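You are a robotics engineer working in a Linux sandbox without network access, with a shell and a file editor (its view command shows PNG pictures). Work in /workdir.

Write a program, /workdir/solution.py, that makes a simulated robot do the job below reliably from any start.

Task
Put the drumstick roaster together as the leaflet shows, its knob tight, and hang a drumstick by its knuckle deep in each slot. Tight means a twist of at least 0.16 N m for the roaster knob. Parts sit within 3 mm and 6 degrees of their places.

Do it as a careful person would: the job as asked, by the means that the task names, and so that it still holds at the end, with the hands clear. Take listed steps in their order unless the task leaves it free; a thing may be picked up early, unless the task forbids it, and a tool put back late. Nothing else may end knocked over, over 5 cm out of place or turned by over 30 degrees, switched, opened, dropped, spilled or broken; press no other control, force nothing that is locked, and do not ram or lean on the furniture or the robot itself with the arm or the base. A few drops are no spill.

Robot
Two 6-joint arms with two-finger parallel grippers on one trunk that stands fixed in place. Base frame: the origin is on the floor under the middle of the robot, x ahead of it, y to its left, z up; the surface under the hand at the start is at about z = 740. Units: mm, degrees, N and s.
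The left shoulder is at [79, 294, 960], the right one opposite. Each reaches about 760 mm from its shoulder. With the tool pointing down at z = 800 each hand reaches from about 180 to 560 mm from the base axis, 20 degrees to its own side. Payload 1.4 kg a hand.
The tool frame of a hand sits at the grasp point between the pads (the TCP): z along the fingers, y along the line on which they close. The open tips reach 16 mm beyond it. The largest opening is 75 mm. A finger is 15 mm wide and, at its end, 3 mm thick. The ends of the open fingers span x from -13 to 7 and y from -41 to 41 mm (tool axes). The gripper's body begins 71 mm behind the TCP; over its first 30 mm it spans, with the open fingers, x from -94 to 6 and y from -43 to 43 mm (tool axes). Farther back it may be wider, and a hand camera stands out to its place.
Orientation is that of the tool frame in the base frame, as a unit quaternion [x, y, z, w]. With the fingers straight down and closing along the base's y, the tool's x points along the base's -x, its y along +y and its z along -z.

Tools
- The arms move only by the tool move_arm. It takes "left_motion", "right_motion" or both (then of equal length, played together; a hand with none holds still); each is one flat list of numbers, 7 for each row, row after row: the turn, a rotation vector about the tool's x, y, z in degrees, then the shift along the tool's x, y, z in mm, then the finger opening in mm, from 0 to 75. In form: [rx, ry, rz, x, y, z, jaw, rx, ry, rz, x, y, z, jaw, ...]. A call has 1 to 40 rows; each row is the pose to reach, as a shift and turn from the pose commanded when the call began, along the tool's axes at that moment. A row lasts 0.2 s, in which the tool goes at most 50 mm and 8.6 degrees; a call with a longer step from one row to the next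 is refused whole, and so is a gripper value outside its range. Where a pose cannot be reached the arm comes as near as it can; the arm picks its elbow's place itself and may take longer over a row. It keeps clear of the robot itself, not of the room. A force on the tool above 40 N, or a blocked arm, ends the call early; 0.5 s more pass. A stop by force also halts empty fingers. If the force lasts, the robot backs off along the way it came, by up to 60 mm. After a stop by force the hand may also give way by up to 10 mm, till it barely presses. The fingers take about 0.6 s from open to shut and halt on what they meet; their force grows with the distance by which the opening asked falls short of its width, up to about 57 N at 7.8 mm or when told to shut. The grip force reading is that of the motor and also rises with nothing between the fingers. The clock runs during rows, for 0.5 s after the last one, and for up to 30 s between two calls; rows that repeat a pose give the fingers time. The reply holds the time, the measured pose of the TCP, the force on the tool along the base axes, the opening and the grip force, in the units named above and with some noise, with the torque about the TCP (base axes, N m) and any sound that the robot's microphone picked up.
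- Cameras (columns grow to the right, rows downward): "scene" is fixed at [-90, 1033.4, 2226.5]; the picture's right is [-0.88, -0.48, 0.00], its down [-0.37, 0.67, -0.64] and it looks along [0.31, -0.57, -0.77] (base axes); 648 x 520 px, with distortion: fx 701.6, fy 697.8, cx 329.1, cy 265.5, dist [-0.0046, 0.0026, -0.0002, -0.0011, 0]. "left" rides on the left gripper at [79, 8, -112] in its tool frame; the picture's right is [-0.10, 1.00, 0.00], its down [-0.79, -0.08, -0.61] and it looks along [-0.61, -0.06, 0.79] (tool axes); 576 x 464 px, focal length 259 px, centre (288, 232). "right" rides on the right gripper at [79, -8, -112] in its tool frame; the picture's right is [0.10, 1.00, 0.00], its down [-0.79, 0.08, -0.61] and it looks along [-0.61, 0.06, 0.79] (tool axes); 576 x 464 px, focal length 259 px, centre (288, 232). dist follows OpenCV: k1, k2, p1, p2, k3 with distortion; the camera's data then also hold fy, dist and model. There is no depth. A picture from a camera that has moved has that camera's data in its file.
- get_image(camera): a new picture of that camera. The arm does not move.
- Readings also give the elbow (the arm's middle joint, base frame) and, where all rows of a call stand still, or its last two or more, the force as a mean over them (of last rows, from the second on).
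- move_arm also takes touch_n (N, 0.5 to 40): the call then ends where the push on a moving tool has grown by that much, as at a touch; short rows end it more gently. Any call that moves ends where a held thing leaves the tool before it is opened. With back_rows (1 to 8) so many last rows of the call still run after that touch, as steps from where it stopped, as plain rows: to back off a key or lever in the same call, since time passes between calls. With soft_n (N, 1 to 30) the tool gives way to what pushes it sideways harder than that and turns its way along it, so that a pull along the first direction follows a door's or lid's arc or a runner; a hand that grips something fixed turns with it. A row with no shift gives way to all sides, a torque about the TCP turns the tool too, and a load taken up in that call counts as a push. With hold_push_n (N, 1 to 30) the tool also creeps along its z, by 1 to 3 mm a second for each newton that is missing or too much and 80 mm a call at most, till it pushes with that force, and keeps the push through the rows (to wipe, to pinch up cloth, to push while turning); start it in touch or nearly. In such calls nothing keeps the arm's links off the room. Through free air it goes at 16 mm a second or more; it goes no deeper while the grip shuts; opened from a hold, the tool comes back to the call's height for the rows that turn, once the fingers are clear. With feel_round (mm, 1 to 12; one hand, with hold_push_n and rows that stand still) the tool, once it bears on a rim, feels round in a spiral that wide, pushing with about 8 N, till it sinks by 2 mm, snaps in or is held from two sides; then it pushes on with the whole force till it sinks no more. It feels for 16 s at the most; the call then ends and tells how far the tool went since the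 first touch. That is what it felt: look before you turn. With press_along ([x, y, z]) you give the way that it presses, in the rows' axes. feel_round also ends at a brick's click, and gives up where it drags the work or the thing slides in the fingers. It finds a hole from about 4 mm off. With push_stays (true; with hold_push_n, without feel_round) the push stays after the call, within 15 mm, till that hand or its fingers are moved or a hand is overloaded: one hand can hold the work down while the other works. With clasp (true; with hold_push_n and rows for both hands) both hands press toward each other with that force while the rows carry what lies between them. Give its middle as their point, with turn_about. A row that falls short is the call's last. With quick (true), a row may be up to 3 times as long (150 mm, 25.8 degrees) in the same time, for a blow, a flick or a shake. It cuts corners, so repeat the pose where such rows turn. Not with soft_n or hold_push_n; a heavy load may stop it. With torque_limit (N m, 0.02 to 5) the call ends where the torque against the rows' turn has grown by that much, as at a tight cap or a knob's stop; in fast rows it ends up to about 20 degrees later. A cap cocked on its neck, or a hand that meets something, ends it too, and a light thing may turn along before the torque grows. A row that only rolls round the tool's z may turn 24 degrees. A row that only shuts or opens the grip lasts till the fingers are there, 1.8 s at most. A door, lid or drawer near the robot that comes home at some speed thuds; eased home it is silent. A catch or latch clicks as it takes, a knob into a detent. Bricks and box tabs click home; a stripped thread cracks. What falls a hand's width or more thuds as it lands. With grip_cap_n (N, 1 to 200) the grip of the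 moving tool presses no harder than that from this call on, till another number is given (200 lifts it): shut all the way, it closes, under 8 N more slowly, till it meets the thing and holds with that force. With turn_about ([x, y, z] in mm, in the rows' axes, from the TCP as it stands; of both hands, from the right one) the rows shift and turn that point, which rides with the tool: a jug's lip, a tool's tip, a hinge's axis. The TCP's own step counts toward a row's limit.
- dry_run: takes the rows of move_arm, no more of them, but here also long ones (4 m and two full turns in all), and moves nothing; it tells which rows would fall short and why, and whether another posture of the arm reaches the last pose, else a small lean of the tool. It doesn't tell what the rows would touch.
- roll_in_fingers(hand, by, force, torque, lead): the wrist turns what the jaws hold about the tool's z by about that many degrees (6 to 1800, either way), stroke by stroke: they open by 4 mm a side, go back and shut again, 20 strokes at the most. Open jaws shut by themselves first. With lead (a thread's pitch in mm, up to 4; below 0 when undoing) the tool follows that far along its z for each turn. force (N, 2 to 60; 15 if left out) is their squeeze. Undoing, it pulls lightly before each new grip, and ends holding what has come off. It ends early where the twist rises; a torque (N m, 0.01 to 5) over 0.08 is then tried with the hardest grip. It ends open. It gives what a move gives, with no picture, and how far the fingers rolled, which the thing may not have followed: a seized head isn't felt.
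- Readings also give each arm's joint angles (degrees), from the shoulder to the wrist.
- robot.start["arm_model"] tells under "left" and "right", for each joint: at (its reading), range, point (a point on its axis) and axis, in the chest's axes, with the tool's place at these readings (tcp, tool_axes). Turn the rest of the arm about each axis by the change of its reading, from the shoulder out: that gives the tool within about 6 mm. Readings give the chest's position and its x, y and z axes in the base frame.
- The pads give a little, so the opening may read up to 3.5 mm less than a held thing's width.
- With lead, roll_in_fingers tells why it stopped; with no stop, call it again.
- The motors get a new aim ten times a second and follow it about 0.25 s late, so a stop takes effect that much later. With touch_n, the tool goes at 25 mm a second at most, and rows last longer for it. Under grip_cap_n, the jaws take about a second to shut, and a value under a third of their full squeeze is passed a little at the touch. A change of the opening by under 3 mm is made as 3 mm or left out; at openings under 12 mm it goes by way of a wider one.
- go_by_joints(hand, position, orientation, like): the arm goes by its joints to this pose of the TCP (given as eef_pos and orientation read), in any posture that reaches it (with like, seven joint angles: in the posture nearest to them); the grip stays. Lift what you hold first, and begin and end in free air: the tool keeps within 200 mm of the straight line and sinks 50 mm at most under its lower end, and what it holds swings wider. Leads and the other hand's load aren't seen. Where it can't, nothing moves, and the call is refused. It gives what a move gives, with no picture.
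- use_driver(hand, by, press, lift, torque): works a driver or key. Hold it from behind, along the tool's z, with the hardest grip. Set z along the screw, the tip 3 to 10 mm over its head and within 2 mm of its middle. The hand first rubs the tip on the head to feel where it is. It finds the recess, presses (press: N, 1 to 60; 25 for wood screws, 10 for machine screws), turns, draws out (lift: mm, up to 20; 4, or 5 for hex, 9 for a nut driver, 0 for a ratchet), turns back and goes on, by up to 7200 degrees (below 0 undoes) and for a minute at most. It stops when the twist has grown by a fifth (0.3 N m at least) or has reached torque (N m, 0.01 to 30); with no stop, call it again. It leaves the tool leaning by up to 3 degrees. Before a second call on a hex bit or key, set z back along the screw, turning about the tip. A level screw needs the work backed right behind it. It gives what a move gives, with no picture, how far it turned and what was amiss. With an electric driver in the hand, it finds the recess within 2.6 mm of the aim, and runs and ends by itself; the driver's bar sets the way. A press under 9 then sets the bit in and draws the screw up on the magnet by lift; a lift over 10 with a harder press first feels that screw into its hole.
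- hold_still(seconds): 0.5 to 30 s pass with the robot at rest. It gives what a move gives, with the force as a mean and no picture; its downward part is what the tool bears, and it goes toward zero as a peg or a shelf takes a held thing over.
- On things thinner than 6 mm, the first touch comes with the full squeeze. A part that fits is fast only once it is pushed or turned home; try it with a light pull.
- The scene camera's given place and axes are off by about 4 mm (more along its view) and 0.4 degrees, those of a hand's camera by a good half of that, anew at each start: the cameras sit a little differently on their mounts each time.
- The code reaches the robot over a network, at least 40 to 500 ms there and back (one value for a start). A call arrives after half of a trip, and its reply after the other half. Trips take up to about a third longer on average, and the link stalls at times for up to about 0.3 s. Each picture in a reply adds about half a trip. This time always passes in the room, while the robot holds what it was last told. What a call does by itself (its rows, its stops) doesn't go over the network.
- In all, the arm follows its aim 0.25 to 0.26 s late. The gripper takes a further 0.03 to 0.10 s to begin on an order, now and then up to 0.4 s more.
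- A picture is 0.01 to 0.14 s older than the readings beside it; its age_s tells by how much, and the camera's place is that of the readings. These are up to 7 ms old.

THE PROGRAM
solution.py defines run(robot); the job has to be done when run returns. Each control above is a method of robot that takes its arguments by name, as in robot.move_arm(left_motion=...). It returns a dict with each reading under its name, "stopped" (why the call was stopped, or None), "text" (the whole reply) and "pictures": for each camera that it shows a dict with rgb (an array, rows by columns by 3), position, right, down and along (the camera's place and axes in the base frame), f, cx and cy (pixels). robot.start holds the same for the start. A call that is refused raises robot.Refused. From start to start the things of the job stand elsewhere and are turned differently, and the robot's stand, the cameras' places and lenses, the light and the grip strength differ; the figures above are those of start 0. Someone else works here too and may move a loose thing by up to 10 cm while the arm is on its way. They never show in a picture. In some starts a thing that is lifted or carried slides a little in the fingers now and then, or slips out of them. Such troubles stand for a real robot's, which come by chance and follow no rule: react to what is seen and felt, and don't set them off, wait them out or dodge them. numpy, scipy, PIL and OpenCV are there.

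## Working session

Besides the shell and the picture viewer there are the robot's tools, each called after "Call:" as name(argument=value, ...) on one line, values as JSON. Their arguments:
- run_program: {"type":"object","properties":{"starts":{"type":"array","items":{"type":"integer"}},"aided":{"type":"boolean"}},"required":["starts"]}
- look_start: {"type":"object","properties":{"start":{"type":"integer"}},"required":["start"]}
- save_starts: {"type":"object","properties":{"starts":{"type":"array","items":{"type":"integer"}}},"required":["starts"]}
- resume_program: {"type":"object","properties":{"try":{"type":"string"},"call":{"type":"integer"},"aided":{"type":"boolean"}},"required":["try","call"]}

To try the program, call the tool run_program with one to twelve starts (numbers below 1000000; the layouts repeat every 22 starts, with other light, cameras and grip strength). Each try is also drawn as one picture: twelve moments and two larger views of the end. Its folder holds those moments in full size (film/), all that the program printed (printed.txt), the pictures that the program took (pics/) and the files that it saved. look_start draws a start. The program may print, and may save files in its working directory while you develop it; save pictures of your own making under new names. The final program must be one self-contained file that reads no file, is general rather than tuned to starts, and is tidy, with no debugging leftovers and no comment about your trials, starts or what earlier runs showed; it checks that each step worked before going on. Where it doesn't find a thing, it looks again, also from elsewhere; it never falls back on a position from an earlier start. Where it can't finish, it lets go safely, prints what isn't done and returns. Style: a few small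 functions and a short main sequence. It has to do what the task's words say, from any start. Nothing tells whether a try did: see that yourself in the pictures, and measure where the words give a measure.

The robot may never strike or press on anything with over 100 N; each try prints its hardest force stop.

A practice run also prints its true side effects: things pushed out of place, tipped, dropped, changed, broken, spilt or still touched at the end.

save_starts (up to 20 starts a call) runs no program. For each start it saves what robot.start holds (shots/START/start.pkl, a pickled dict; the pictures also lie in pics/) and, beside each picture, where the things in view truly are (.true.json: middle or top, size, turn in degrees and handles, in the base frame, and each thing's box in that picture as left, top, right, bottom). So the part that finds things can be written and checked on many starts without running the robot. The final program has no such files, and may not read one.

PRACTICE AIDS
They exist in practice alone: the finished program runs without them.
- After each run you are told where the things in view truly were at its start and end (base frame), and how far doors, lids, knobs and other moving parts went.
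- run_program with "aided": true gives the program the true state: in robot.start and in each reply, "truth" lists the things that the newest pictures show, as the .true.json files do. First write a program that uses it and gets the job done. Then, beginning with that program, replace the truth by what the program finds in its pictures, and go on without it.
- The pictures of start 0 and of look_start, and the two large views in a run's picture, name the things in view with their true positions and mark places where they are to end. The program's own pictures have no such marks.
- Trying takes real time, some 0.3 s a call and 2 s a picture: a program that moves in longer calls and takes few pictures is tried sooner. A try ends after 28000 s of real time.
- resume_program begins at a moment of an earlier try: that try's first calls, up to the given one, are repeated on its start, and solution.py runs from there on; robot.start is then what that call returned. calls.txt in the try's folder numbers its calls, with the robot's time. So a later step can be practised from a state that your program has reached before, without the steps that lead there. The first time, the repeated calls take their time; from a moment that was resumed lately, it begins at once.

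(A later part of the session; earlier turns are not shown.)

```bash
cd /workdir && cat src/e_view.py src/f_fit.py src/h_cell.py
```

```text
# ---------------------------------------------------------------- pictures

TINTS = np.float32([(1, 0), (-1, -1), (0, 1)])


class View:
    """A hand camera's picture and the pose that it was taken from."""

    def __init__(self, picture, chain, angles, swing, opening, load=0):
        self.rgb, self.focal = picture["rgb"], picture["f"]
        self.centre = np.array([picture["cx"], picture["cy"]]) - 0.5
        self.chain, self.angles, self.load, self.gripper = chain, angles, load, gripper(opening)
        self.slack = np.r_[-SWING_PLAY * swing, np.zeros(5)]
        self.spread = VIEW_SPREAD
        self.from_readings()

    def from_readings(self):
        self.true_angles = self.angles + self.chain.bend(self.angles, self.load) + self.slack
        self.pose = self.chain.camera(self.chain.forward(self.true_angles)[0])

    @property
    def eye(self):
        return self.pose[:3, 3]

    @property
    def hand(self):
        return Body(self.gripper, self.pose @ inverse(self.chain.camera(np.eye(4))))

    def project(self, points):
        local = (points - self.eye) @ self.pose[:3, :3]
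        return local[..., :2] / np.maximum(local[..., 2:], 1e-3) * self.focal + self.centre

    def rays(self, pixels):
        return unit(np.c_[(pixels - self.centre) / self.focal, np.ones(len(pixels))]) @ self.pose[:3, :3].T

    def slopes(self, points):
        """How the points' pixels change as the points move."""
        local = (points - self.eye) @ self.pose[:3, :3]
        flat = np.concatenate([np.tile(np.eye(2), (len(local), 1, 1)), -local[:, :2, None] / local[:, 2:, None]], 2)
        return flat @ self.pose[:3, :3].T * (self.focal / local[:, 2, None, None])

    def inside(self, pixels, margin=3):
        return ((pixels > margin) & (pixels < np.array(self.rgb.shape[1::-1]) - 1 - margin)).all(-1)

    def free_mask(self):
        """The pixels that the hand doesn't cover."""
        mask, hand = np.ones(self.rgb.shape[:2], np.uint8), self.hand
        for solid in hand.shape.solids:
            corners = apply(hand.pose, np.maximum(solid.corners, (-999, -999, -140)))
            cv2.fillConvexPoly(mask, cv2.convexHull(np.int32(np.clip(self.project(corners), -4000, 4000))), 0)
        return cv2.erode(mask, np.ones((9, 9)), borderValue=0)

    def logs(self):
        return cv2.GaussianBlur(np.log(self.rgb.astype(np.float32) + 14), (0, 0), 0.6)

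    def table_tint(self):
        tints = self.logs[::2, ::2] @ TINTS
        green = (tints < -0.1).all(2) & (abs(tints[..., 0] - tints[..., 1]) < 0.25)
        return np.float32(np.median(tints[green], axis=0) if green.sum() > 500 else (-0.3, -0.3))

    def tints(self, logs):
        """The redness and blueness of colours, as compared with the green table."""
        return np.moveaxis(logs @ TINTS - self.table_tint, -1, 0)

    def field(self):
        """For each pixel: its edge's strength along the doubled direction, whether it is free, stands out, and is meat."""
        channels = self.logs @ np.float32([(1 / 3, 0.35, 0.2), (1 / 3, -0.35, 0.2), (1 / 3, 0, -0.4)])
        dx, dy = (cv2.Sobel(channels, cv2.CV_32F, k, 1 - k, scale=1 / 8) for k in (1, 0))
        xx, yy, xy = (cv2.GaussianBlur((a * b).sum(2), (0, 0), 1.2) for a, b in ((dx, dx), (dy, dy), (dx, dy)))
        free, power = self.free_mask(), xx + yy + 0.025 ** 2
        red, blue = self.tints(cv2.GaussianBlur(self.logs, (0, 0), 1))
        odd = cv2.dilate(np.uint8((red > 0.15) | (power > 0.04 ** 2)), np.ones((7, 7)))
        meat = (red > 0.45) & (red - blue > 0.4)
        return np.float32(np.dstack([(xx - yy) / power, 2 * xy / power, 1 + 0 * xx, odd, meat]) * free[..., None])


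def lookup(image, pixels):
    """The image's values at pixels of any layout."""
    flat = np.float32(pixels).reshape(-1, 2)
    padded = np.resize(flat, (len(flat) // 1024 + 1, 1024, 2))
    values = cv2.remap(image, padded, None, cv2.INTER_LINEAR, borderMode=cv2.BORDER_REPLICATE)
    return values.reshape(-1, *image.shape[2:])[:len(flat)].reshape(pixels.shape[:-1] + image.shape[2:])


def twist_slopes(slopes, arms):
    """Slopes by a point's shift, widened to slopes by a shift and turn about a centre `arms` away."""
    return np.concatenate([slopes, -slopes @ cross_matrix(arms) * RAD], -1)


# ---------------------------------------------------------------- self-calibration

def find_features(view):
    sift = cv2.SIFT_create(contrastThreshold=0.012, enable_precise_upscale=True)
    keys, words = sift.detectAndCompute(cv2.cvtColor(view.rgb, cv2.COLOR_RGB2GRAY), view.free_mask())
    pixels = np.array([key.pt for key in keys]).reshape(-1, 2)
    words = np.zeros((0, 128), np.float32) if words is None else words
    return pixels, np.sqrt(words / words.sum(1, keepdims=True)), np.array([key.size for key in keys])


def match_features(views, features, tolerance):
    """Index pairs of features that look alike and whose rays pass within the tolerance (radians)."""
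    firsts = np.cumsum([0] + [len(f[0]) for f in features])
    for i, j in itertools.combinations(range(len(views)), 2):
        if norm(views[i].eye - views[j].eye) < 15 or min(len(features[k][0]) for k in (i, j)) < 10:
            continue
        rays, others = (views[k].rays(features[k][0]) for k in (i, j))
        apart = abs(unit(np.cross(rays, views[j].eye - views[i].eye)) @ others.T)
        alike = features[i][1] @ features[j][1].T * (apart < max(tolerance, 0.03))
        rows, best = np.arange(len(rays)), alike.argmax(1)
        second, first = np.partition(alike, -2, axis=1)[:, -2:].T
        good = (alike.argmax(0)[best] == rows) & (1 - first < 0.55 * (1 - second)) & (first > 0.9)
        rows = rows[good & (apart[rows, best] < tolerance)]
        if tolerance > 0.03 and len(rows) > 10:
            flat = [(features[k][0][r] - views[k].centre) / views[k].focal for k, r in ((i, rows), (j, best[rows]))]
            agree = cv2.findEssentialMat(*flat, np.eye(3), cv2.RANSAC, 0.999, 1 / views[i].focal)[1]
            rows = rows[:0] if agree is None else rows[agree.ravel() > 0]
        if len(rows) > 10:
            yield np.c_[firsts[i] + rows, firsts[j] + best[rows]]


def find_landmarks(views, features, tolerance):
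    """Points seen in several views: their places, and view, point, pixel and spread of each sighting."""
    pairs = np.vstack([np.zeros((0, 2), int), *match_features(views, features, tolerance)])
    view = np.repeat(np.arange(len(views)), [len(f[0]) for f in features])
    pixels, sizes = (np.concatenate([f[k] for f in features]) for k in (0, 2))
    point = connected_components(coo_matrix((np.ones(len(pairs)), pairs.T), (len(view),) * 2), False)[1]
    eyes = np.array([v.eye for v in views])[view]
    rays = np.vstack([v.rays(f[0]) for v, f in zip(views, features)])
    across = np.eye(3) - rays[:, :, None] * rays[:, None]
    places = np.linalg.solve(sum_by(point, across) + 1e-9 * np.eye(3), sum_by(point, across @ eyes[:, :, None]))[..., 0]
    depth = ((places[point] - eyes) * rays).sum(1)
    astray = (depth < 150) | (norm(unit(places[point] - eyes) - rays, axis=1) > 2 * tolerance)
    good = (np.bincount(point) >= 3) & (np.bincount(point, astray) == 0)
    keep = good[point]
    return places[good], view[keep], np.cumsum(good)[point[keep]] - 1, pixels[keep], 0.2 + 0.04 * sizes[keep]


def sum_by(index, values, count=None):
    sums = np.zeros((count or index.max() + 1,) + values.shape[1:])
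    np.add.at(sums, index, values)
    return sums


def camera_slopes(view):
    """How the camera shifts and turns with each of the arm's errors."""
    by_joint = view.chain.slopes(view.true_angles, view.eye)
    terms = view.chain.error_terms(view.angles, view.load)
    return np.hstack([by_joint * term for term in terms] + [block_diag(*[view.pose[:3, :3]] * 2)])


def adjust(views, chains, landmarks, blur):
    """Bundle adjustment of the arms' errors, a small own error of each view, and the landmarks."""
    places, view, point, pixels, spread = landmarks
    count, size = len(views), len(ARM_ERRORS)
    spreads = np.concatenate([chain.spreads for chain in chains] + [view.spread for view in views])
    own = np.zeros((count, 6))
    for step in range(10):
        gaps, slopes = np.zeros((len(view), 2, 1)), np.zeros((len(view), 2, 6))
        mixing = np.hstack([np.zeros((6 * count, size * len(chains))), np.eye(6 * count)])
        for k, v in enumerate(views):
            v.from_readings()
            v.pose, seen, first = moved(v.pose, own[k, :3], own[k, 3:]), places[point[view == k]], size * chains.index(v.chain)
            gaps[view == k, :, 0] = v.project(seen) - pixels[view == k]
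            slopes[view == k] = -twist_slopes(v.slopes(seen), seen - v.eye)
            mixing[6 * k:6 * k + 6, first:first + size] = camera_slopes(v)
        scale = 2 * spread + blur * 0.5 ** step
        weighted = slopes.transpose(0, 2, 1) / (spread ** 2 * (1 + (gaps ** 2).sum((1, 2)) / scale ** 2))[:, None, None]
        blocks, pulls = weighted @ slopes, weighted @ gaps
        loose = np.linalg.inv(sum_by(point, blocks[:, :3, :3]) + 1e-7 * np.eye(3))
        links = sum_by(point * count + view, -blocks[:, :, :3], len(places) * count).reshape(len(places), -1, 3)
        point_pulls = sum_by(point, -pulls[:, :3])
        stiff = block_diag(*sum_by(view, blocks, count)) - np.tensordot(links @ loose, links, ([0, 2], [0, 2]))
        pull = sum_by(view, pulls, count).ravel() - (links @ loose @ point_pulls).sum(0).ravel()
        state = np.concatenate([chain.errors - chain.expected for chain in chains] + [own.ravel()])
        change = -np.linalg.solve(mixing.T @ stiff @ mixing + np.diag(spreads ** -2.0), mixing.T @ pull + state / spreads ** 2)
        places -= (loose @ (point_pulls + (mixing @ change @ links)[..., None]))[..., 0]
        own += change[size * len(chains):].reshape(-1, 6)
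        for k, chain in enumerate(chains):
            chain.errors += change[size * k:size * k + size]


def calibrate(views):
    """Work out the arms' errors from overlapping pictures; gives the landmarks."""
    features, chains = [find_features(view) for view in views], list(dict.fromkeys(v.chain for v in views))
    for tolerance in (0.15, 0.02, 0.006):
        landmarks = find_landmarks(views, features, tolerance)
        if len(landmarks[0]) < 30:
            break
        adjust(views, chains, landmarks, 100 * tolerance)
    return landmarks[0]


# ---------------------------------------------------------------- fitting shapes to pictures

VIEW_SPREAD = np.repeat([0.5, 0.1], 3)
DICE = np.random.default_rng(1)


class Trace:
    """The edges that a view should show of a body, and the contrast found across each."""
    STEP = 0.5

    def __init__(self, view, body, scenery, reach):
        points, directions = body.edges(view.eye, max(1.5, 3 * norm(view.eye - body.middle) / view.focal))
        keep = view.inside(view.project(points))
        if body.shape.name != "fingers":
            keep[keep] = in_sight(points[keep], view.eye, [body, view.hand] + [b for b in scenery if b is not body])
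        self.view, self.points = view, points[keep]
        self.pixels, slopes = view.project(self.points), view.slopes(self.points)
        along = unit((slopes @ directions[keep, :, None])[..., 0])
        self.normals = along[:, ::-1] * (1, -1)
        across = self.normals[:, None] @ slopes
        self.by_body = twist_slopes(across, self.points - body.place)[:, 0]
        self.by_view = -twist_slopes(across, self.points - view.eye)[:, 0]
        self.offsets = np.arange(-reach, reach + 0.1, self.STEP)
        wider = np.arange(-reach - 0.5, reach + 0.6, self.STEP)[:, None]
        strip = self.pixels[:, None] + wider * self.normals[:, None]
        colours = sum(lookup(view.logs, strip + shift * along[:, None]) for shift in (-1.3, 0, 1.3)) / 3
        self.change = colours[:, 2:] - colours[:, :-2]
        off_table = maximum_filter(view.tints(colours[:, 1:-1])[0], (1, 9)) if len(colours) else 0
        self.contrast = np.hypot(self.change.mean(2), 0.7 * self.change.std(2)) * np.clip(off_table / 0.1 - 0.4, 0.1, 1)
        self.strength = self.contrast ** 2 / (self.contrast ** 2 + 0.035 ** 2)

    def nearest(self, expected, width):
        """The offset and the strength of the best edge near each expected offset."""
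        inner, rows = self.contrast[:, 1:-1], np.arange(len(self.contrast))
        peaks = (inner >= self.contrast[:, :-2]) & (inner > self.contrast[:, 2:])
        worth = peaks * np.sqrt(inner) * np.exp(-0.5 * ((self.offsets[1:-1] - expected[:, None]) / width) ** 2)
        best = worth.argmax(1) + 1
        before, top, after = (self.contrast[rows, best + k] for k in (-1, 0, 1))
        fine = np.clip((after - before) / np.maximum(4 * top - 2 * (before + after), 1e-6), -0.5, 0.5)
        return self.offsets[best] + fine * self.STEP, self.strength[rows, best] * peaks.any(1)

    def support(self):
        """For each point, how well an edge in the picture bears it out."""
        offset, strength = self.nearest(np.zeros(len(self.points)), 1)
        return strength * np.exp(-0.5 * (offset / 0.7) ** 2)


def search(body, views, scenery, spread):
    """Move the body, within the spread (a 6 x 6 root), to where its edges meet the most contrast."""
    nearest = min(norm(v.eye - body.middle) / v.focal for v in views)
    wander = norm(spread[:3], 2) + norm(spread[3:], 2) * RAD * body.shape.reach
    traces = [Trace(v, body, scenery, int(np.clip(2.5 * wander / nearest, 4, 40))) for v in views]
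    slopes = np.vstack([t.by_body for t in traces]) @ spread / Trace.STEP
    if len(slopes) < 10:
        return
    some = DICE.permutation(len(slopes))[:400]
    strength, slopes = np.vstack([np.sqrt(t.strength * np.minimum(t.contrast / 0.15, 1)) for t in traces])[some], slopes[some]
    width, size = strength.shape[1], max(np.median(norm(slopes, axis=1)), 1)
    tries = np.vstack([np.zeros(6), DICE.normal(size=(3000, 6)) * 1.2])
    for blur in np.geomspace(max(size / 4, 1.5), 1, 5):
        table = gaussian_filter1d(strength, blur) - 0.7 * gaussian_filter1d(strength, 4 * blur + 4)
        table[:, [0, -1]] = 0
        index = np.clip(np.float32(tries) @ np.float32(slopes.T) + width / 2, 0, width - 1).astype(np.int32)
        scores = table.ravel()[index + np.arange(len(slopes)) * width].mean(1) - 0.002 * (tries ** 2).sum(1)
        best = tries[np.argsort(-scores)[:30]]
        shape = np.linalg.cholesky(np.linalg.inv(slopes.T @ slopes / len(slopes) / blur ** 2 + 4 * np.eye(6)))
        tries = np.vstack([best, np.repeat(best, 40, 0) + 0.6 * DICE.normal(size=(1200, 6)) @ shape.T])
    change = spread @ best[0]
    body.pose = moved(body.pose, change[:3], change[3:])


def refine(bodies, views, scenery, priors):
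    """Fit the bodies, and a small own error of each view, to the edges nearest to them."""
    origins, count = [v.pose for v in views], len(bodies)
    things, means = [*bodies, *views], [mean for mean, _ in priors] + origins
    trust = block_diag(*[np.linalg.inv(root @ root.T) for _, root in priors], *[np.diag(v.spread ** -2.0) for v in views])
    for widths in ((2, 1.6, 1.3), (1.2, 1, 0.9, 0.8)):
        traces, slopes = [], []
        for (i, body), (j, view) in itertools.product(enumerate(bodies), enumerate(views, count)):
            traces.append(Trace(view, body, scenery + bodies, 5))
            slopes.append(np.zeros((len(traces[-1].points), 6 * len(things))))
            slopes[-1][:, 6 * i:6 * i + 6], slopes[-1][:, 6 * j:6 * j + 6] = traces[-1].by_body, traces[-1].by_view
        state = np.concatenate([difference(mean, thing.pose) for mean, thing in zip(means, things)])
        change, stacked = np.zeros(len(state)), np.vstack(slopes)
        for width in widths:
            offsets, strengths = np.hstack([t.nearest(s @ change, width) for t, s in zip(traces, slopes)])
            weights = strengths / (1 + ((offsets - stacked @ change) / (0.5 * width)) ** 2) ** 2
            stiffness = stacked.T * weights @ stacked + trust
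            change = np.linalg.solve(stiffness, stacked.T * weights @ offsets - trust @ state)
        for thing, step in zip(things, change.reshape(-1, 6)):
            thing.pose = moved(thing.pose, step[:3], step[3:])
    doubt = np.linalg.inv(stiffness)
    for i, body in enumerate(bodies):
        support = np.concatenate([Trace(v, body, scenery + bodies, 3).support() for v in views])
        body.support, body.shown = support.sum() / (len(support) + 10), len(support)
        body.doubt = doubt[6 * i:6 * i + 6, 6 * i:6 * i + 6]
    for view, origin in zip(views, origins):
        view.fitted, view.pose = view.pose, origin


def calibrate_mount(views):
    """Work out where a camera sits on its hand, from the fingers in its pictures."""
    chain, shifts = views[0].chain, []
    for view in views:
        hand, root = view.hand, np.diag([1.9, 1.9, 1.9, 0.1, 0.1, 0.1])
        fingers = Body(Shape("fingers", 60, 16, *hand.shape.solids[:4], bottom=-50), hand.pose)
        search(fingers, [view], [], root)
        refine([fingers], [view], [], [(hand.pose, root)])
        seen = inverse(fingers.pose) @ view.fitted
        shifts.append((inverse(chain.mount) @ seen)[:3, 3])
    chain.errors[18:21] = chain.expected[18:21] = np.median(shifts, axis=0)
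    chain.spreads[18:21] = 0.4


# ---------------------------------------------------------------- the work place

def gaps_to(bodies, centres, radii, most=40, table=True):
    """The least gap between the balls and the bodies or the table, for each set of centres."""
    gaps = np.minimum(centres[..., 2] - TABLE * table - radii, most)
    radii = np.broadcast_to(radii, gaps.shape)
    for body in bodies:
        near = ((centres - body.middle) ** 2).sum(-1) < (body.shape.reach + most + radii) ** 2
        if near.any():
            gaps[near] = np.minimum(gaps[near], body.distance(centres[near]) - radii[near])
    return gaps.min(-1)


class Cell:
    """The two arms and what is known of the things around them."""

    def __init__(self, robot):
        self.arms = self.left, self.right = Arm(robot, "left"), Arm(robot, "right")
        self.things, self.scan = [], None

    def other(self, arm):
        return self.left if arm is self.right else self.right

    def all(self, shape):
        return [thing for thing in self.things if thing.shape is shape]

    def scenery(self, *but):
        return [thing for thing in self.things if thing not in but]

    def room(self, arm, angles, opening=None, but=()):
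        """How far the arm stays from the things, for each set of joint angles."""
        return gaps_to(self.scenery(*but) + [TRUNK], *arm.balls(angles, opening))

    def clearance(self, arm, angles):
        """How far the arm, with what it carries, stays from the things and the other arm."""
        gaps, other = [self.room(arm, angles, but=[arm.held])], self.other(arm)
        (centres, radii), (others, widths) = arm.balls(angles, coarse=True), other.balls(other.angles[None], coarse=True)
        gaps.append((norm(centres[:, :, None] - others[0], axis=-1) - radii[:, None] - widths).min((1, 2)) - 15)
        if arm.held:
            skin = apply(arm.chain.forward(angles)[0] @ arm.hold, arm.held.shape.skin)
            gaps.append(gaps_to(self.scenery(arm.held) + [TRUNK, other.hand], skin, 0))
        return np.min(gaps, axis=0)

    def route(self, arm, goal, margin=18):
        """Joint angles to go by, so as to reach the goal clear of everything."""
        ends = np.array([arm.angles, goal])
        end_tools, end_gaps = arm.chain.forward(ends)[0], self.clearance(arm, ends)

        def clear(first, second):
            angles = np.linspace(first, second, int(abs(second - first).max() / 1.5) + 2)
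            gone = norm(arm.chain.forward(angles)[0][:, None, :3, 3] - end_tools[:, :3, 3], axis=-1)
            return np.all(self.clearance(arm, angles) >= np.minimum(margin, (end_gaps - 1 + 0.15 * gone).min(1)))

        if clear(*ends):
            return ends[1:]
        for count in (150, 600):
            shares = DICE.choice([0, 1, 0.25, 0.5, 0.75], count, p=[0.3, 0.3, 0.1, 0.2, 0.1])[:, None]
            tools = arm.chain.forward(ends[0] + shares * (ends[1] - ends[0]))[0]
            shifts = (DICE.normal(size=(count, 3)) * (60, 60, 50) + (-25, 0, 70)) * DICE.uniform(0.3, 1.8, (count, 1))
            nodes = arm.chain.solve(moved(tools, shifts))
            nodes = nodes[joint_room(nodes - arm.chain.errors[:6]) > 3]
            nodes = np.vstack([ends, nodes[self.clearance(arm, nodes) > margin + 3]])
            costs, checked = norm((nodes[:, None] - nodes) * (1.5, 1.5, 1.5, 0.7, 0.5, 0.4), axis=-1) + 5, set()
            for _ in range(count):
                before, order = dijkstra(costs, indices=0, return_predecessors=True)[1], [1]
                while before[order[0]] >= 0:
                    order.insert(0, before[order[0]])
                if order[0] != 0:
                    break
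                for a, b in zip(order, order[1:]):
                    if (a, b) not in checked and not clear(nodes[a], nodes[b]):
                        costs[a, b] = costs[b, a] = 0
                        break
                    checked.add((a, b))
                else:
                    return nodes[order[1:]]
        raise Trouble(f"there is no clear way for the {arm.side} arm")

    def go(self, arm, tool, pace=30):
        arm.follow(self.route(arm, arm.solve(tool)), pace)


def station(arm, swing, radius, height, pitch, yaw=0, roll=0):
    """A pose of the tool about the arm's shoulder; angles count outward."""
    swing, yaw, roll = arm.outward * np.array([swing, yaw, roll])
    return pose(arm.chain.base * (1, 1, 0) + radius * level(swing) + (TABLE + height) * UP, aim(pitch, swing + yaw, roll))


def park(cell, arm):
    cell.go(arm, station(arm, 40, 300, 260, 20))
```

```bash
cd /workdir && cat src/i_find.py src/j_grip.py
```

```text
# ---------------------------------------------------------------- finding things

def template(shape, sector):
    """Some points and directions of the edges that show from a sector round the shape."""
    if sector not in shape.templates:
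        body, eye = Body(shape, np.eye(4)), shape.middle + aim(*np.multiply(sector, 15))[:, 2] * (350 + shape.reach)
        points, directions = body.edges(eye, max(3, shape.reach / 15))
        seen = np.flatnonzero(in_sight(points, eye, [body]))
        seen = seen[np.linspace(0, len(seen) - 1, min(len(seen), 64)).astype(int)]
        shape.templates[sector] = points[seen], directions[seen]
    return shape.templates[sector]


def match_template(shape, rest, spots, view):
    """For the shape, resting so, at each spot: the summed edge strength and the share of it in view."""
    middles = spots + apply(rest, shape.middle)
    toward = unit(view.eye - middles) @ rest[:3, :3]
    sectors = np.c_[np.arccos(-toward[:, 2]) / RAD, heading(toward.T)] / 15
    sectors[:, 1] *= np.isin(sectors[:, 0].round(), (0, 12), invert=True)
    sectors, sums = sectors.round().astype(int) @ (100, 1) + 50, np.zeros((len(spots), 2))
    live = view.inside(view.project(middles), -shape.reach / 3) & (norm(view.eye - middles, axis=1) < 620 + shape.reach)
    for sector in np.unique(sectors[live]):
        rows = np.flatnonzero(live & (sectors == sector))
        points, directions = template(shape, (sector // 100, sector % 100 - 50))
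        points, directions = apply(rest, points), directions @ rest[:3, :3].T
        along = unit((view.slopes(points + spots[rows].mean(0)) @ directions[..., None])[..., 0])
        doubled = np.c_[along[:, 1] ** 2 - along[:, 0] ** 2, -2 * along[:, 0] * along[:, 1]]
        local = np.float32((spots[rows] - view.eye) @ view.pose[:3, :3])[:, None] + np.float32(points @ view.pose[:3, :3])
        found = lookup(view.field, local[..., :2] * (view.focal / np.maximum(local[..., 2:], 1)) + np.float32(view.centre))
        sums[rows] = np.c_[found[..., :2].reshape(len(rows), -1) @ np.float32(doubled).ravel(), found[..., 2].sum(1)] / len(points)
    return sums * (400 / np.maximum(norm(view.eye - middles, axis=1), 300))[:, None] ** 2


def best_views(views, body, count=5):
    shown = [v for v in views if lookup(v.field, v.project(apply(body.pose, body.shape.skin)))[:, 2].mean() > 0.5]
    return sorted(shown, key=lambda v: norm(v.eye - body.middle))[:count]


def own_spread(body, aside, up, lean, twist):
    """The spread of a pose that may be off sideways and in height, and turned across and about the body's axis."""
    about_middle = np.block([[np.eye(3), cross_matrix(body.middle - body.place) * RAD], [np.zeros((3, 3)), np.eye(3)]])
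    return about_middle @ block_diag(np.diag([aside, aside, up]), body.pose[:3, :3] * (lean, lean, twist))


def fit(body, views, scenery, spread):
    """Fit a body to the pictures, near the pose that it has; `spread` tells how far that may be off."""
    spread, start = own_spread(body, *spread) if np.ndim(spread) == 1 else spread, body.pose
    body.support = 0
    if views:
        search(body, views, scenery, spread)
        search(body, views, scenery, spread / 3)
        refine([body], views, scenery, [(start, spread)])
    return body


def standing(period=1, step=1, height=0):
    return pose(UP * height, spin(np.arange(0, period, step)))


def lying(foot, top, length, step, period=360):
    """Poses of a thing on its side, with its axis this high at its foot and its top."""
    axes = aim(90 + np.arcsin((top - foot) / length) / RAD, np.arange(0, period, step), 180)
    return pose(UP * foot - axes[:, :, 2] * (length / 2, length / 2, 0), axes)


def overturned(shape, period=1, step=1):
    return pose(UP * shape.height, spin(np.arange(0, period, step)) @ turn((180, 0, 0)))


# How each thing usually rests, and how else it may.
RESTS = {PAN: [standing(180, 20)],
         WHEEL: [standing(90, 5, 12), standing(90, 5), overturned(WHEEL, 45, 5)],
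         DRUMSTICK: [lying(29, 14, 122, 10)],
         TRAY: [standing(180, 3)],
         LEAFLET: [standing(360, 4)[np.r_[-8:9]]],
         HOLDER: [standing(90, 8)],
         KNOB: [standing(), overturned(KNOB), lying(18.6, 18.6, 26, 15)],
         TUBE: [standing(), lying(15.5, 15.5, 70, 8, 180)],
         CUP: [standing(), overturned(CUP), lying(28, 28, 32, 12)],
         LID: [standing(), overturned(LID), lying(22, 7.5, 21, 12)],
         POST: [standing(90, 18), standing(90, 18, 8), lying(18, 7, 181, 4)]}


class Scan:
    """Pictures of the whole table, with maps of where things stand out from it."""
    LOW, SIZE, STEP = np.array([180, -880]), (250, 510), 3

    def __init__(self, views):
        self.views, self.maps = views, {}
        self.cells = np.indices(self.SIZE).reshape(2, -1).T
        self.spots = np.c_[self.LOW + self.STEP * self.cells, np.full(len(self.cells), TABLE)]
        self.bare = cv2.morphologyEx(np.uint8(self.share(0, 3) < 0.4), cv2.MORPH_OPEN, np.ones((7, 7))) > 0
        self.top = Outline(cv2.boxPoints(cv2.minAreaRect(np.float32(self.spots[self.bare.ravel(), :2]))))

    def share(self, height, channel):
        """For each spot, at this height: the share of the views in which that channel of the field is set."""
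        key = 4 * round(height / 4), channel
        if key not in self.maps:
            free, marked = sum(lookup(v.field, v.project(self.spots + UP * key[0]))[:, [2, channel]] for v in self.views).T
            self.maps[key] = np.where(free > 0.5, marked / np.maximum(free, 0.5), np.nan).reshape(self.SIZE)
        return self.maps[key]

    def clear_of(self, bodies):
        """A map of the spots that these bodies don't cover."""
        clear = np.ones(self.SIZE, np.uint8)
        for body in bodies:
            cells = (apply(body.pose, body.shape.skin)[:, :2] - self.LOW) / self.STEP
            hull = cv2.convexHull(np.int32(cells[:, ::-1]))
            cv2.polylines(cv2.fillConvexPoly(clear, hull, 0), [hull], True, 0, 3)
        return clear > 0

    def at(self, image, points):
        cells = ((points[..., :2] - self.LOW) / self.STEP).round().astype(int)
        return image[tuple(np.clip(cells, 0, np.subtract(self.SIZE, 1)).T)].T

    def candidates(self, shape, rests, area, count):
        """The poses in the area at which the shape best matches the pictures, each well apart from the others."""
        stride, found = 1 if shape.radius < 40 and shape is not DRUMSTICK else 2, []
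        spots = self.spots[(self.cells % stride == 0).all(1) & area.ravel() & (self.top.distance(self.spots[:, :2]) < 0)]
        shares = {DRUMSTICK: (0.15, 0.35, 0.55), LEAFLET: (0.05,)}.get(shape, (0.15, 0.5, 0.95))
        for rest in rests:
            busy = spots
            for point in apply(rest, np.outer(shares, UP * shape.height)):
                busy = busy[self.at(area & (self.share(point[2], 4 if shape is DRUMSTICK else 3) > 0.55), busy + point)]
            strength, shown = sum(match_template(shape, rest, busy, v) for v in self.views).T
            scores = strength / (shown + 0.2)
            found += [(scores[k], moved(rest, busy[k])) for k in np.argsort(-scores)[:150]]
        poses, middles = [], np.zeros((0, 6))
        for _, where in sorted(found, key=lambda f: -f[0]):
            ends = apply(where, [(0, 0, 0), UP * shape.height]).ravel()
            if len(poses) < count and np.all(norm(middles - ends, axis=1) > 0.3 * shape.reach + 6):
                poses.append(where)
                middles = np.vstack([middles, ends])
        return poses

    def find(self, shape, rests, area, known, count):
        """Bodies of this shape, fitted to the pictures."""
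        poses, flat = self.candidates(shape, rests, area, count), 5 < tilt(rests[0]) < 175
        rolls = (0, 30, 60) if flat and shape is POST else (0,)
        bodies = [Body(shape, where @ pose(axes=spin(roll))) for where in poses for roll in rolls]
        for body in bodies:
            lean = 3 if flat else 2 if shape is WHEEL else 0.4
            fit(body, best_views(self.views, body), known, (4, 5 if shape is PAN else 2.5, lean, 2 if shape in (TRAY, LEAFLET, WHEEL) else 7))
        return bodies


STATIONS = np.array([(48, 300, 250, 8, 0, 0), (42, 380, 260, 32, -35, 0), (22, 250, 270, 0, 0, -30), (12, 370, 250, 30, 30, 10),
                     (-8, 270, 250, 4, 0, 30), (-12, 380, 270, 36, -25, -15), (-38, 300, 250, 6, 0, -15),
                     (-42, 400, 250, 30, 30, 10), (-48, 420, 280, 40, -10, 25)])
UNSEEN = Body(Shape("unseen", 1000, 190, block((230, -900, 0), (900, 900, 185))), pose(TABLE * UP))


def survey(cell, swing=0):
    """Pictures of the whole table, from well above it."""
    known, views = cell.things, []
    for arm in cell.arms:
        park(cell, arm)
    cell.things = known + [UNSEEN]
    try:
        for arm in cell.arms:
            for where in STATIONS[2 if arm is cell.left else 0:]:
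                cell.go(arm, station(arm, where[0] + swing, *where[1:]))
                views.append(arm.look())
            park(cell, arm)
    finally:
        cell.things = known
    return views


def take_stock(cell, scan, shapes):
    """Look in the scan for those of these things that aren't known: first on the bare table, then on other things."""
    for shape in shapes:
        missing, found = (SLOTS if shape is DRUMSTICK else 1) - len(cell.all(shape)), []
        small = [body for body in cell.things if body.shape.radius < 40]
        areas = [scan.clear_of([b for b in cell.things if b.shape is not TRAY or shape is not DRUMSTICK]), scan.clear_of(small)]
        if shape is TRAY and cell.all(DRUMSTICK):
            middle = np.median([body.middle for body in cell.all(DRUMSTICK)], axis=0)
            areas.insert(0, (norm(scan.spots - middle, axis=1) < 60).reshape(scan.SIZE))
        for area, rests in itertools.product(areas, RESTS[shape]):
            if sum(body.support > (0.42 if shape.radius > 100 else 0.5) for body in found) < missing:
                found = distinct(found + scan.find(shape, rests, area, cell.things, 1 + 2 * missing))
        cell.things += [body for body in found if body.support > 0.42][:missing]


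def distinct(bodies):
    """The bodies, the best borne out first, without those that are another one over again."""
    kept = []
    for body in sorted(bodies, key=lambda body: -body.support):
        if all(norm(body.middle - other.middle) > body.shape.radius for other in kept):
            kept.append(body)
    return kept


def level_frame(cell, views):
    """Shift and tilt the arms' frame so that the things found stand on the table's top."""
    feet = np.array([b.place for b in cell.things if b.shape in (PAN, HOLDER, TRAY, CUP, LID, TUBE, KNOB) and tilt(b.pose) < 5])
    middle = feet.mean(0)
    terms, heights, weights = np.c_[feet[:, :2] - middle[:2], np.ones(len(feet))], feet[:, 2] - TABLE, np.ones(len(feet))
    for _ in range(5):
        plane = np.linalg.solve(terms.T * weights @ terms + np.diag([100 ** 2, 100 ** 2, 0]), terms.T * weights @ heights)
        weights = 1 / (1 + (heights - terms @ plane) ** 2)
    change = pose(middle - UP * plane[2], turn(np.array([-plane[1], plane[0], 0]) / RAD)) @ pose(-middle)
    for body in cell.things:
        body.pose = change @ body.pose
    for arm in cell.arms:
        arm.chain.frame = change @ arm.chain.frame
    for view in views:
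        view.from_readings()


def get_bearings(cell):
    """Calibrate the arms and find the things on the table."""
    views = survey(cell)
    for arm in cell.arms:
        calibrate_mount([view for view in views if view.chain is arm.chain])
    calibrate(views)
    for shapes in ([PAN], RESTS):
        take_stock(cell, Scan(views), shapes)
        level_frame(cell, views)
    cell.scan = Scan(views)


# ---------------------------------------------------------------- choosing grips

# For each part: in how many ways round it may be gripped, its width there, and the heights at which to grip it.
GRIPS = {PAN: (4, 27, (24,)), POST: (4, 14.7, (105, 125, 145)), CUP: (24, 56, (16, 21)), LID: (24, 34, (18.5, 20.5)),
         TUBE: (24, 31, (35, 52)), WHEEL: (4, 31.7, (14, 16.5)), KNOB: (24, 37.2, (14,))}
PAD = 8      # how far beyond the TCP a part touches the pads
BACK = 60    # how far back the hand comes from


def ajar(shape):
    """The opening with which the fingers pass round a part."""
    return min(GRIPS[shape][1] + (16 if shape is LID else 22), OPEN)


@functools.cache
def grips(shape):
    """Poses of the tool in the part's frame, by kind of grip and by the way round."""
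    ways, width, heights = GRIPS[shape]
    axes = aim(np.arange(-172.5, 181, 7.5)[:, None], np.arange(ways) * 360 / ways)
    tools = np.vstack([pose(UP * height - PAD * axes[..., 2], axes) for height in heights])
    balls = hand_balls(width + 4)
    gaps = [(shape.distance(apply(tool, balls[:, :3])) - balls[:, 3]) for tool in tools[:, 0]]
    return tools[[gap.min() > 1.2 and gap[balls[:, 3] > 0].min() > 4 for gap in gaps]]


def grip_costs(cell, arm, body, tools, rise):
    """What speaks against each pose of the tool, for a hand that leaves it both backward and upward."""
    stops = arm.chain.solve(np.stack([tools, tools @ pose(-BACK * UP), moved(tools, rise * UP)]))
    joints, costs = joint_room(stops - arm.chain.errors[:6]).min(0), np.full(tools.shape[:-2], np.inf)
    good = (joints > 3) & (tools[..., 2, 2] < 0.1)
    if good.any():
        gaps = cell.room(arm, stops[:2, good].reshape(-1, 6), ajar(body.shape), [body]).reshape(2, -1).min(0)
        stretch = np.exp((-stops[..., good, 2].min(0) - 60) / 8)
        lean = 1 + tools[good][:, 2, 2]
        costs[good] = np.where(gaps > 3, 8 / joints[good] + 8 / np.maximum(gaps, 3) + stretch + lean, np.inf)
    return costs


def best_grips(cell, body, where, rise=30, drops=(0,)):
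    """For each arm and kind of grip on the body at this pose: the least cost, and the tool's pose for it."""
    tools = np.concatenate([moved(where @ grips(body.shape), drop * UP) for drop in drops], 1)
    drop = np.repeat(drops, GRIPS[body.shape][0])
    costs = np.array([grip_costs(cell, arm, body, tools, (rise - drop)[:, None]) + drop / 25 for arm in cell.arms])
    return costs.min(2), tools[np.arange(len(tools)), costs.argmin(2)]


def best_way(cell, arm, goal, rise, drops=(0,)):
    """The pose, as good as the goal or right above it, to which the arm can best bring what it holds."""
    ways = GRIPS[arm.held.shape][0]
    poses = np.array([moved(goal @ pose(axes=spin(np.arange(ways) * 360 / ways)), drop * UP) for drop in drops])
    drop = np.array(drops)[:, None]
    costs = grip_costs(cell, arm, arm.held, poses @ inverse(arm.hold), (rise - drop)[..., None]) + drop / 25
    if costs.min() == np.inf:
        raise Trouble(f"the {arm.held.shape.name} can't be brought to its place as it is held")
    return poses.reshape(-1, 4, 4)[costs.argmin()]


def free_spots(cell, body, count=3):
    """Bare spots within easy reach, where there is the most room."""
    spots = cell.scan.spots[(cell.scan.cells % 5 == 0).all(1)]
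    room = np.minimum(gaps_to(cell.scenery(body), spots[:, None] + UP * 10, 0, 130, table=False), -2 * cell.scan.top.distance(spots[:, :2]))
    worth = room - 0.4 * np.min([abs(norm(spots[:, :2] - arm.chain.base[:2], axis=1) - 370) for arm in cell.arms], axis=0)
    for _ in range(count):
        yield spots[worth.argmax()]
        worth[norm(spots - spots[worth.argmax()], axis=1) < 120] = -np.inf


def stopovers(cell, body):
    """Poses in which the body could be put down, so as to be gripped anew."""
    shape = body.shape
    rests = [rests[::max(1, len(rests) // 10)] for rests in RESTS[shape] if tilt(rests[0]) < 175]
    rests = np.vstack(rests[shape is WHEEL:][::2 if shape is POST else 1])
    poses = [moved(rest, spot) for spot in free_spots(cell, body) for rest in rests]
    return [where for where in poses if gaps_to(cell.scenery(body), apply(where, shape.skin), 0, table=False) > 15]


def plan(cell, body, goal, rise, drops=(0,)):
    """The arm and the tool's pose for gripping the body, and a stopover if that grip won't do for the goal."""
    (here, tools), there = best_grips(cell, body, body.pose), best_grips(cell, body, goal, rise, drops)[0]
    costs, stopover = here + there, None
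    if costs.min() > 10:
        poses = stopovers(cell, body)
        stops = np.array([best_grips(cell, body, where)[0] for where in poses] + [np.full(here.shape, np.inf)])
        onward = (stops + there).min((1, 2))
        onward = np.minimum(onward, ((stops[:, None] + stops).min((2, 3)) + onward).min(1) + 3)
        ways = here + stops + onward[:, None, None] + 3
        if ways.min() < costs.min():
            best = ways.min((1, 2)).argmin()
            costs, stopover = ways[best], poses[best]
    if costs.min() == np.inf:
        raise Trouble(f"no grip will do for the {body.shape.name}")
    side, kind = np.unravel_index(costs.argmin(), costs.shape)
    plan.cost = costs.min()
    return cell.arms[side], tools[side, kind], stopover
```

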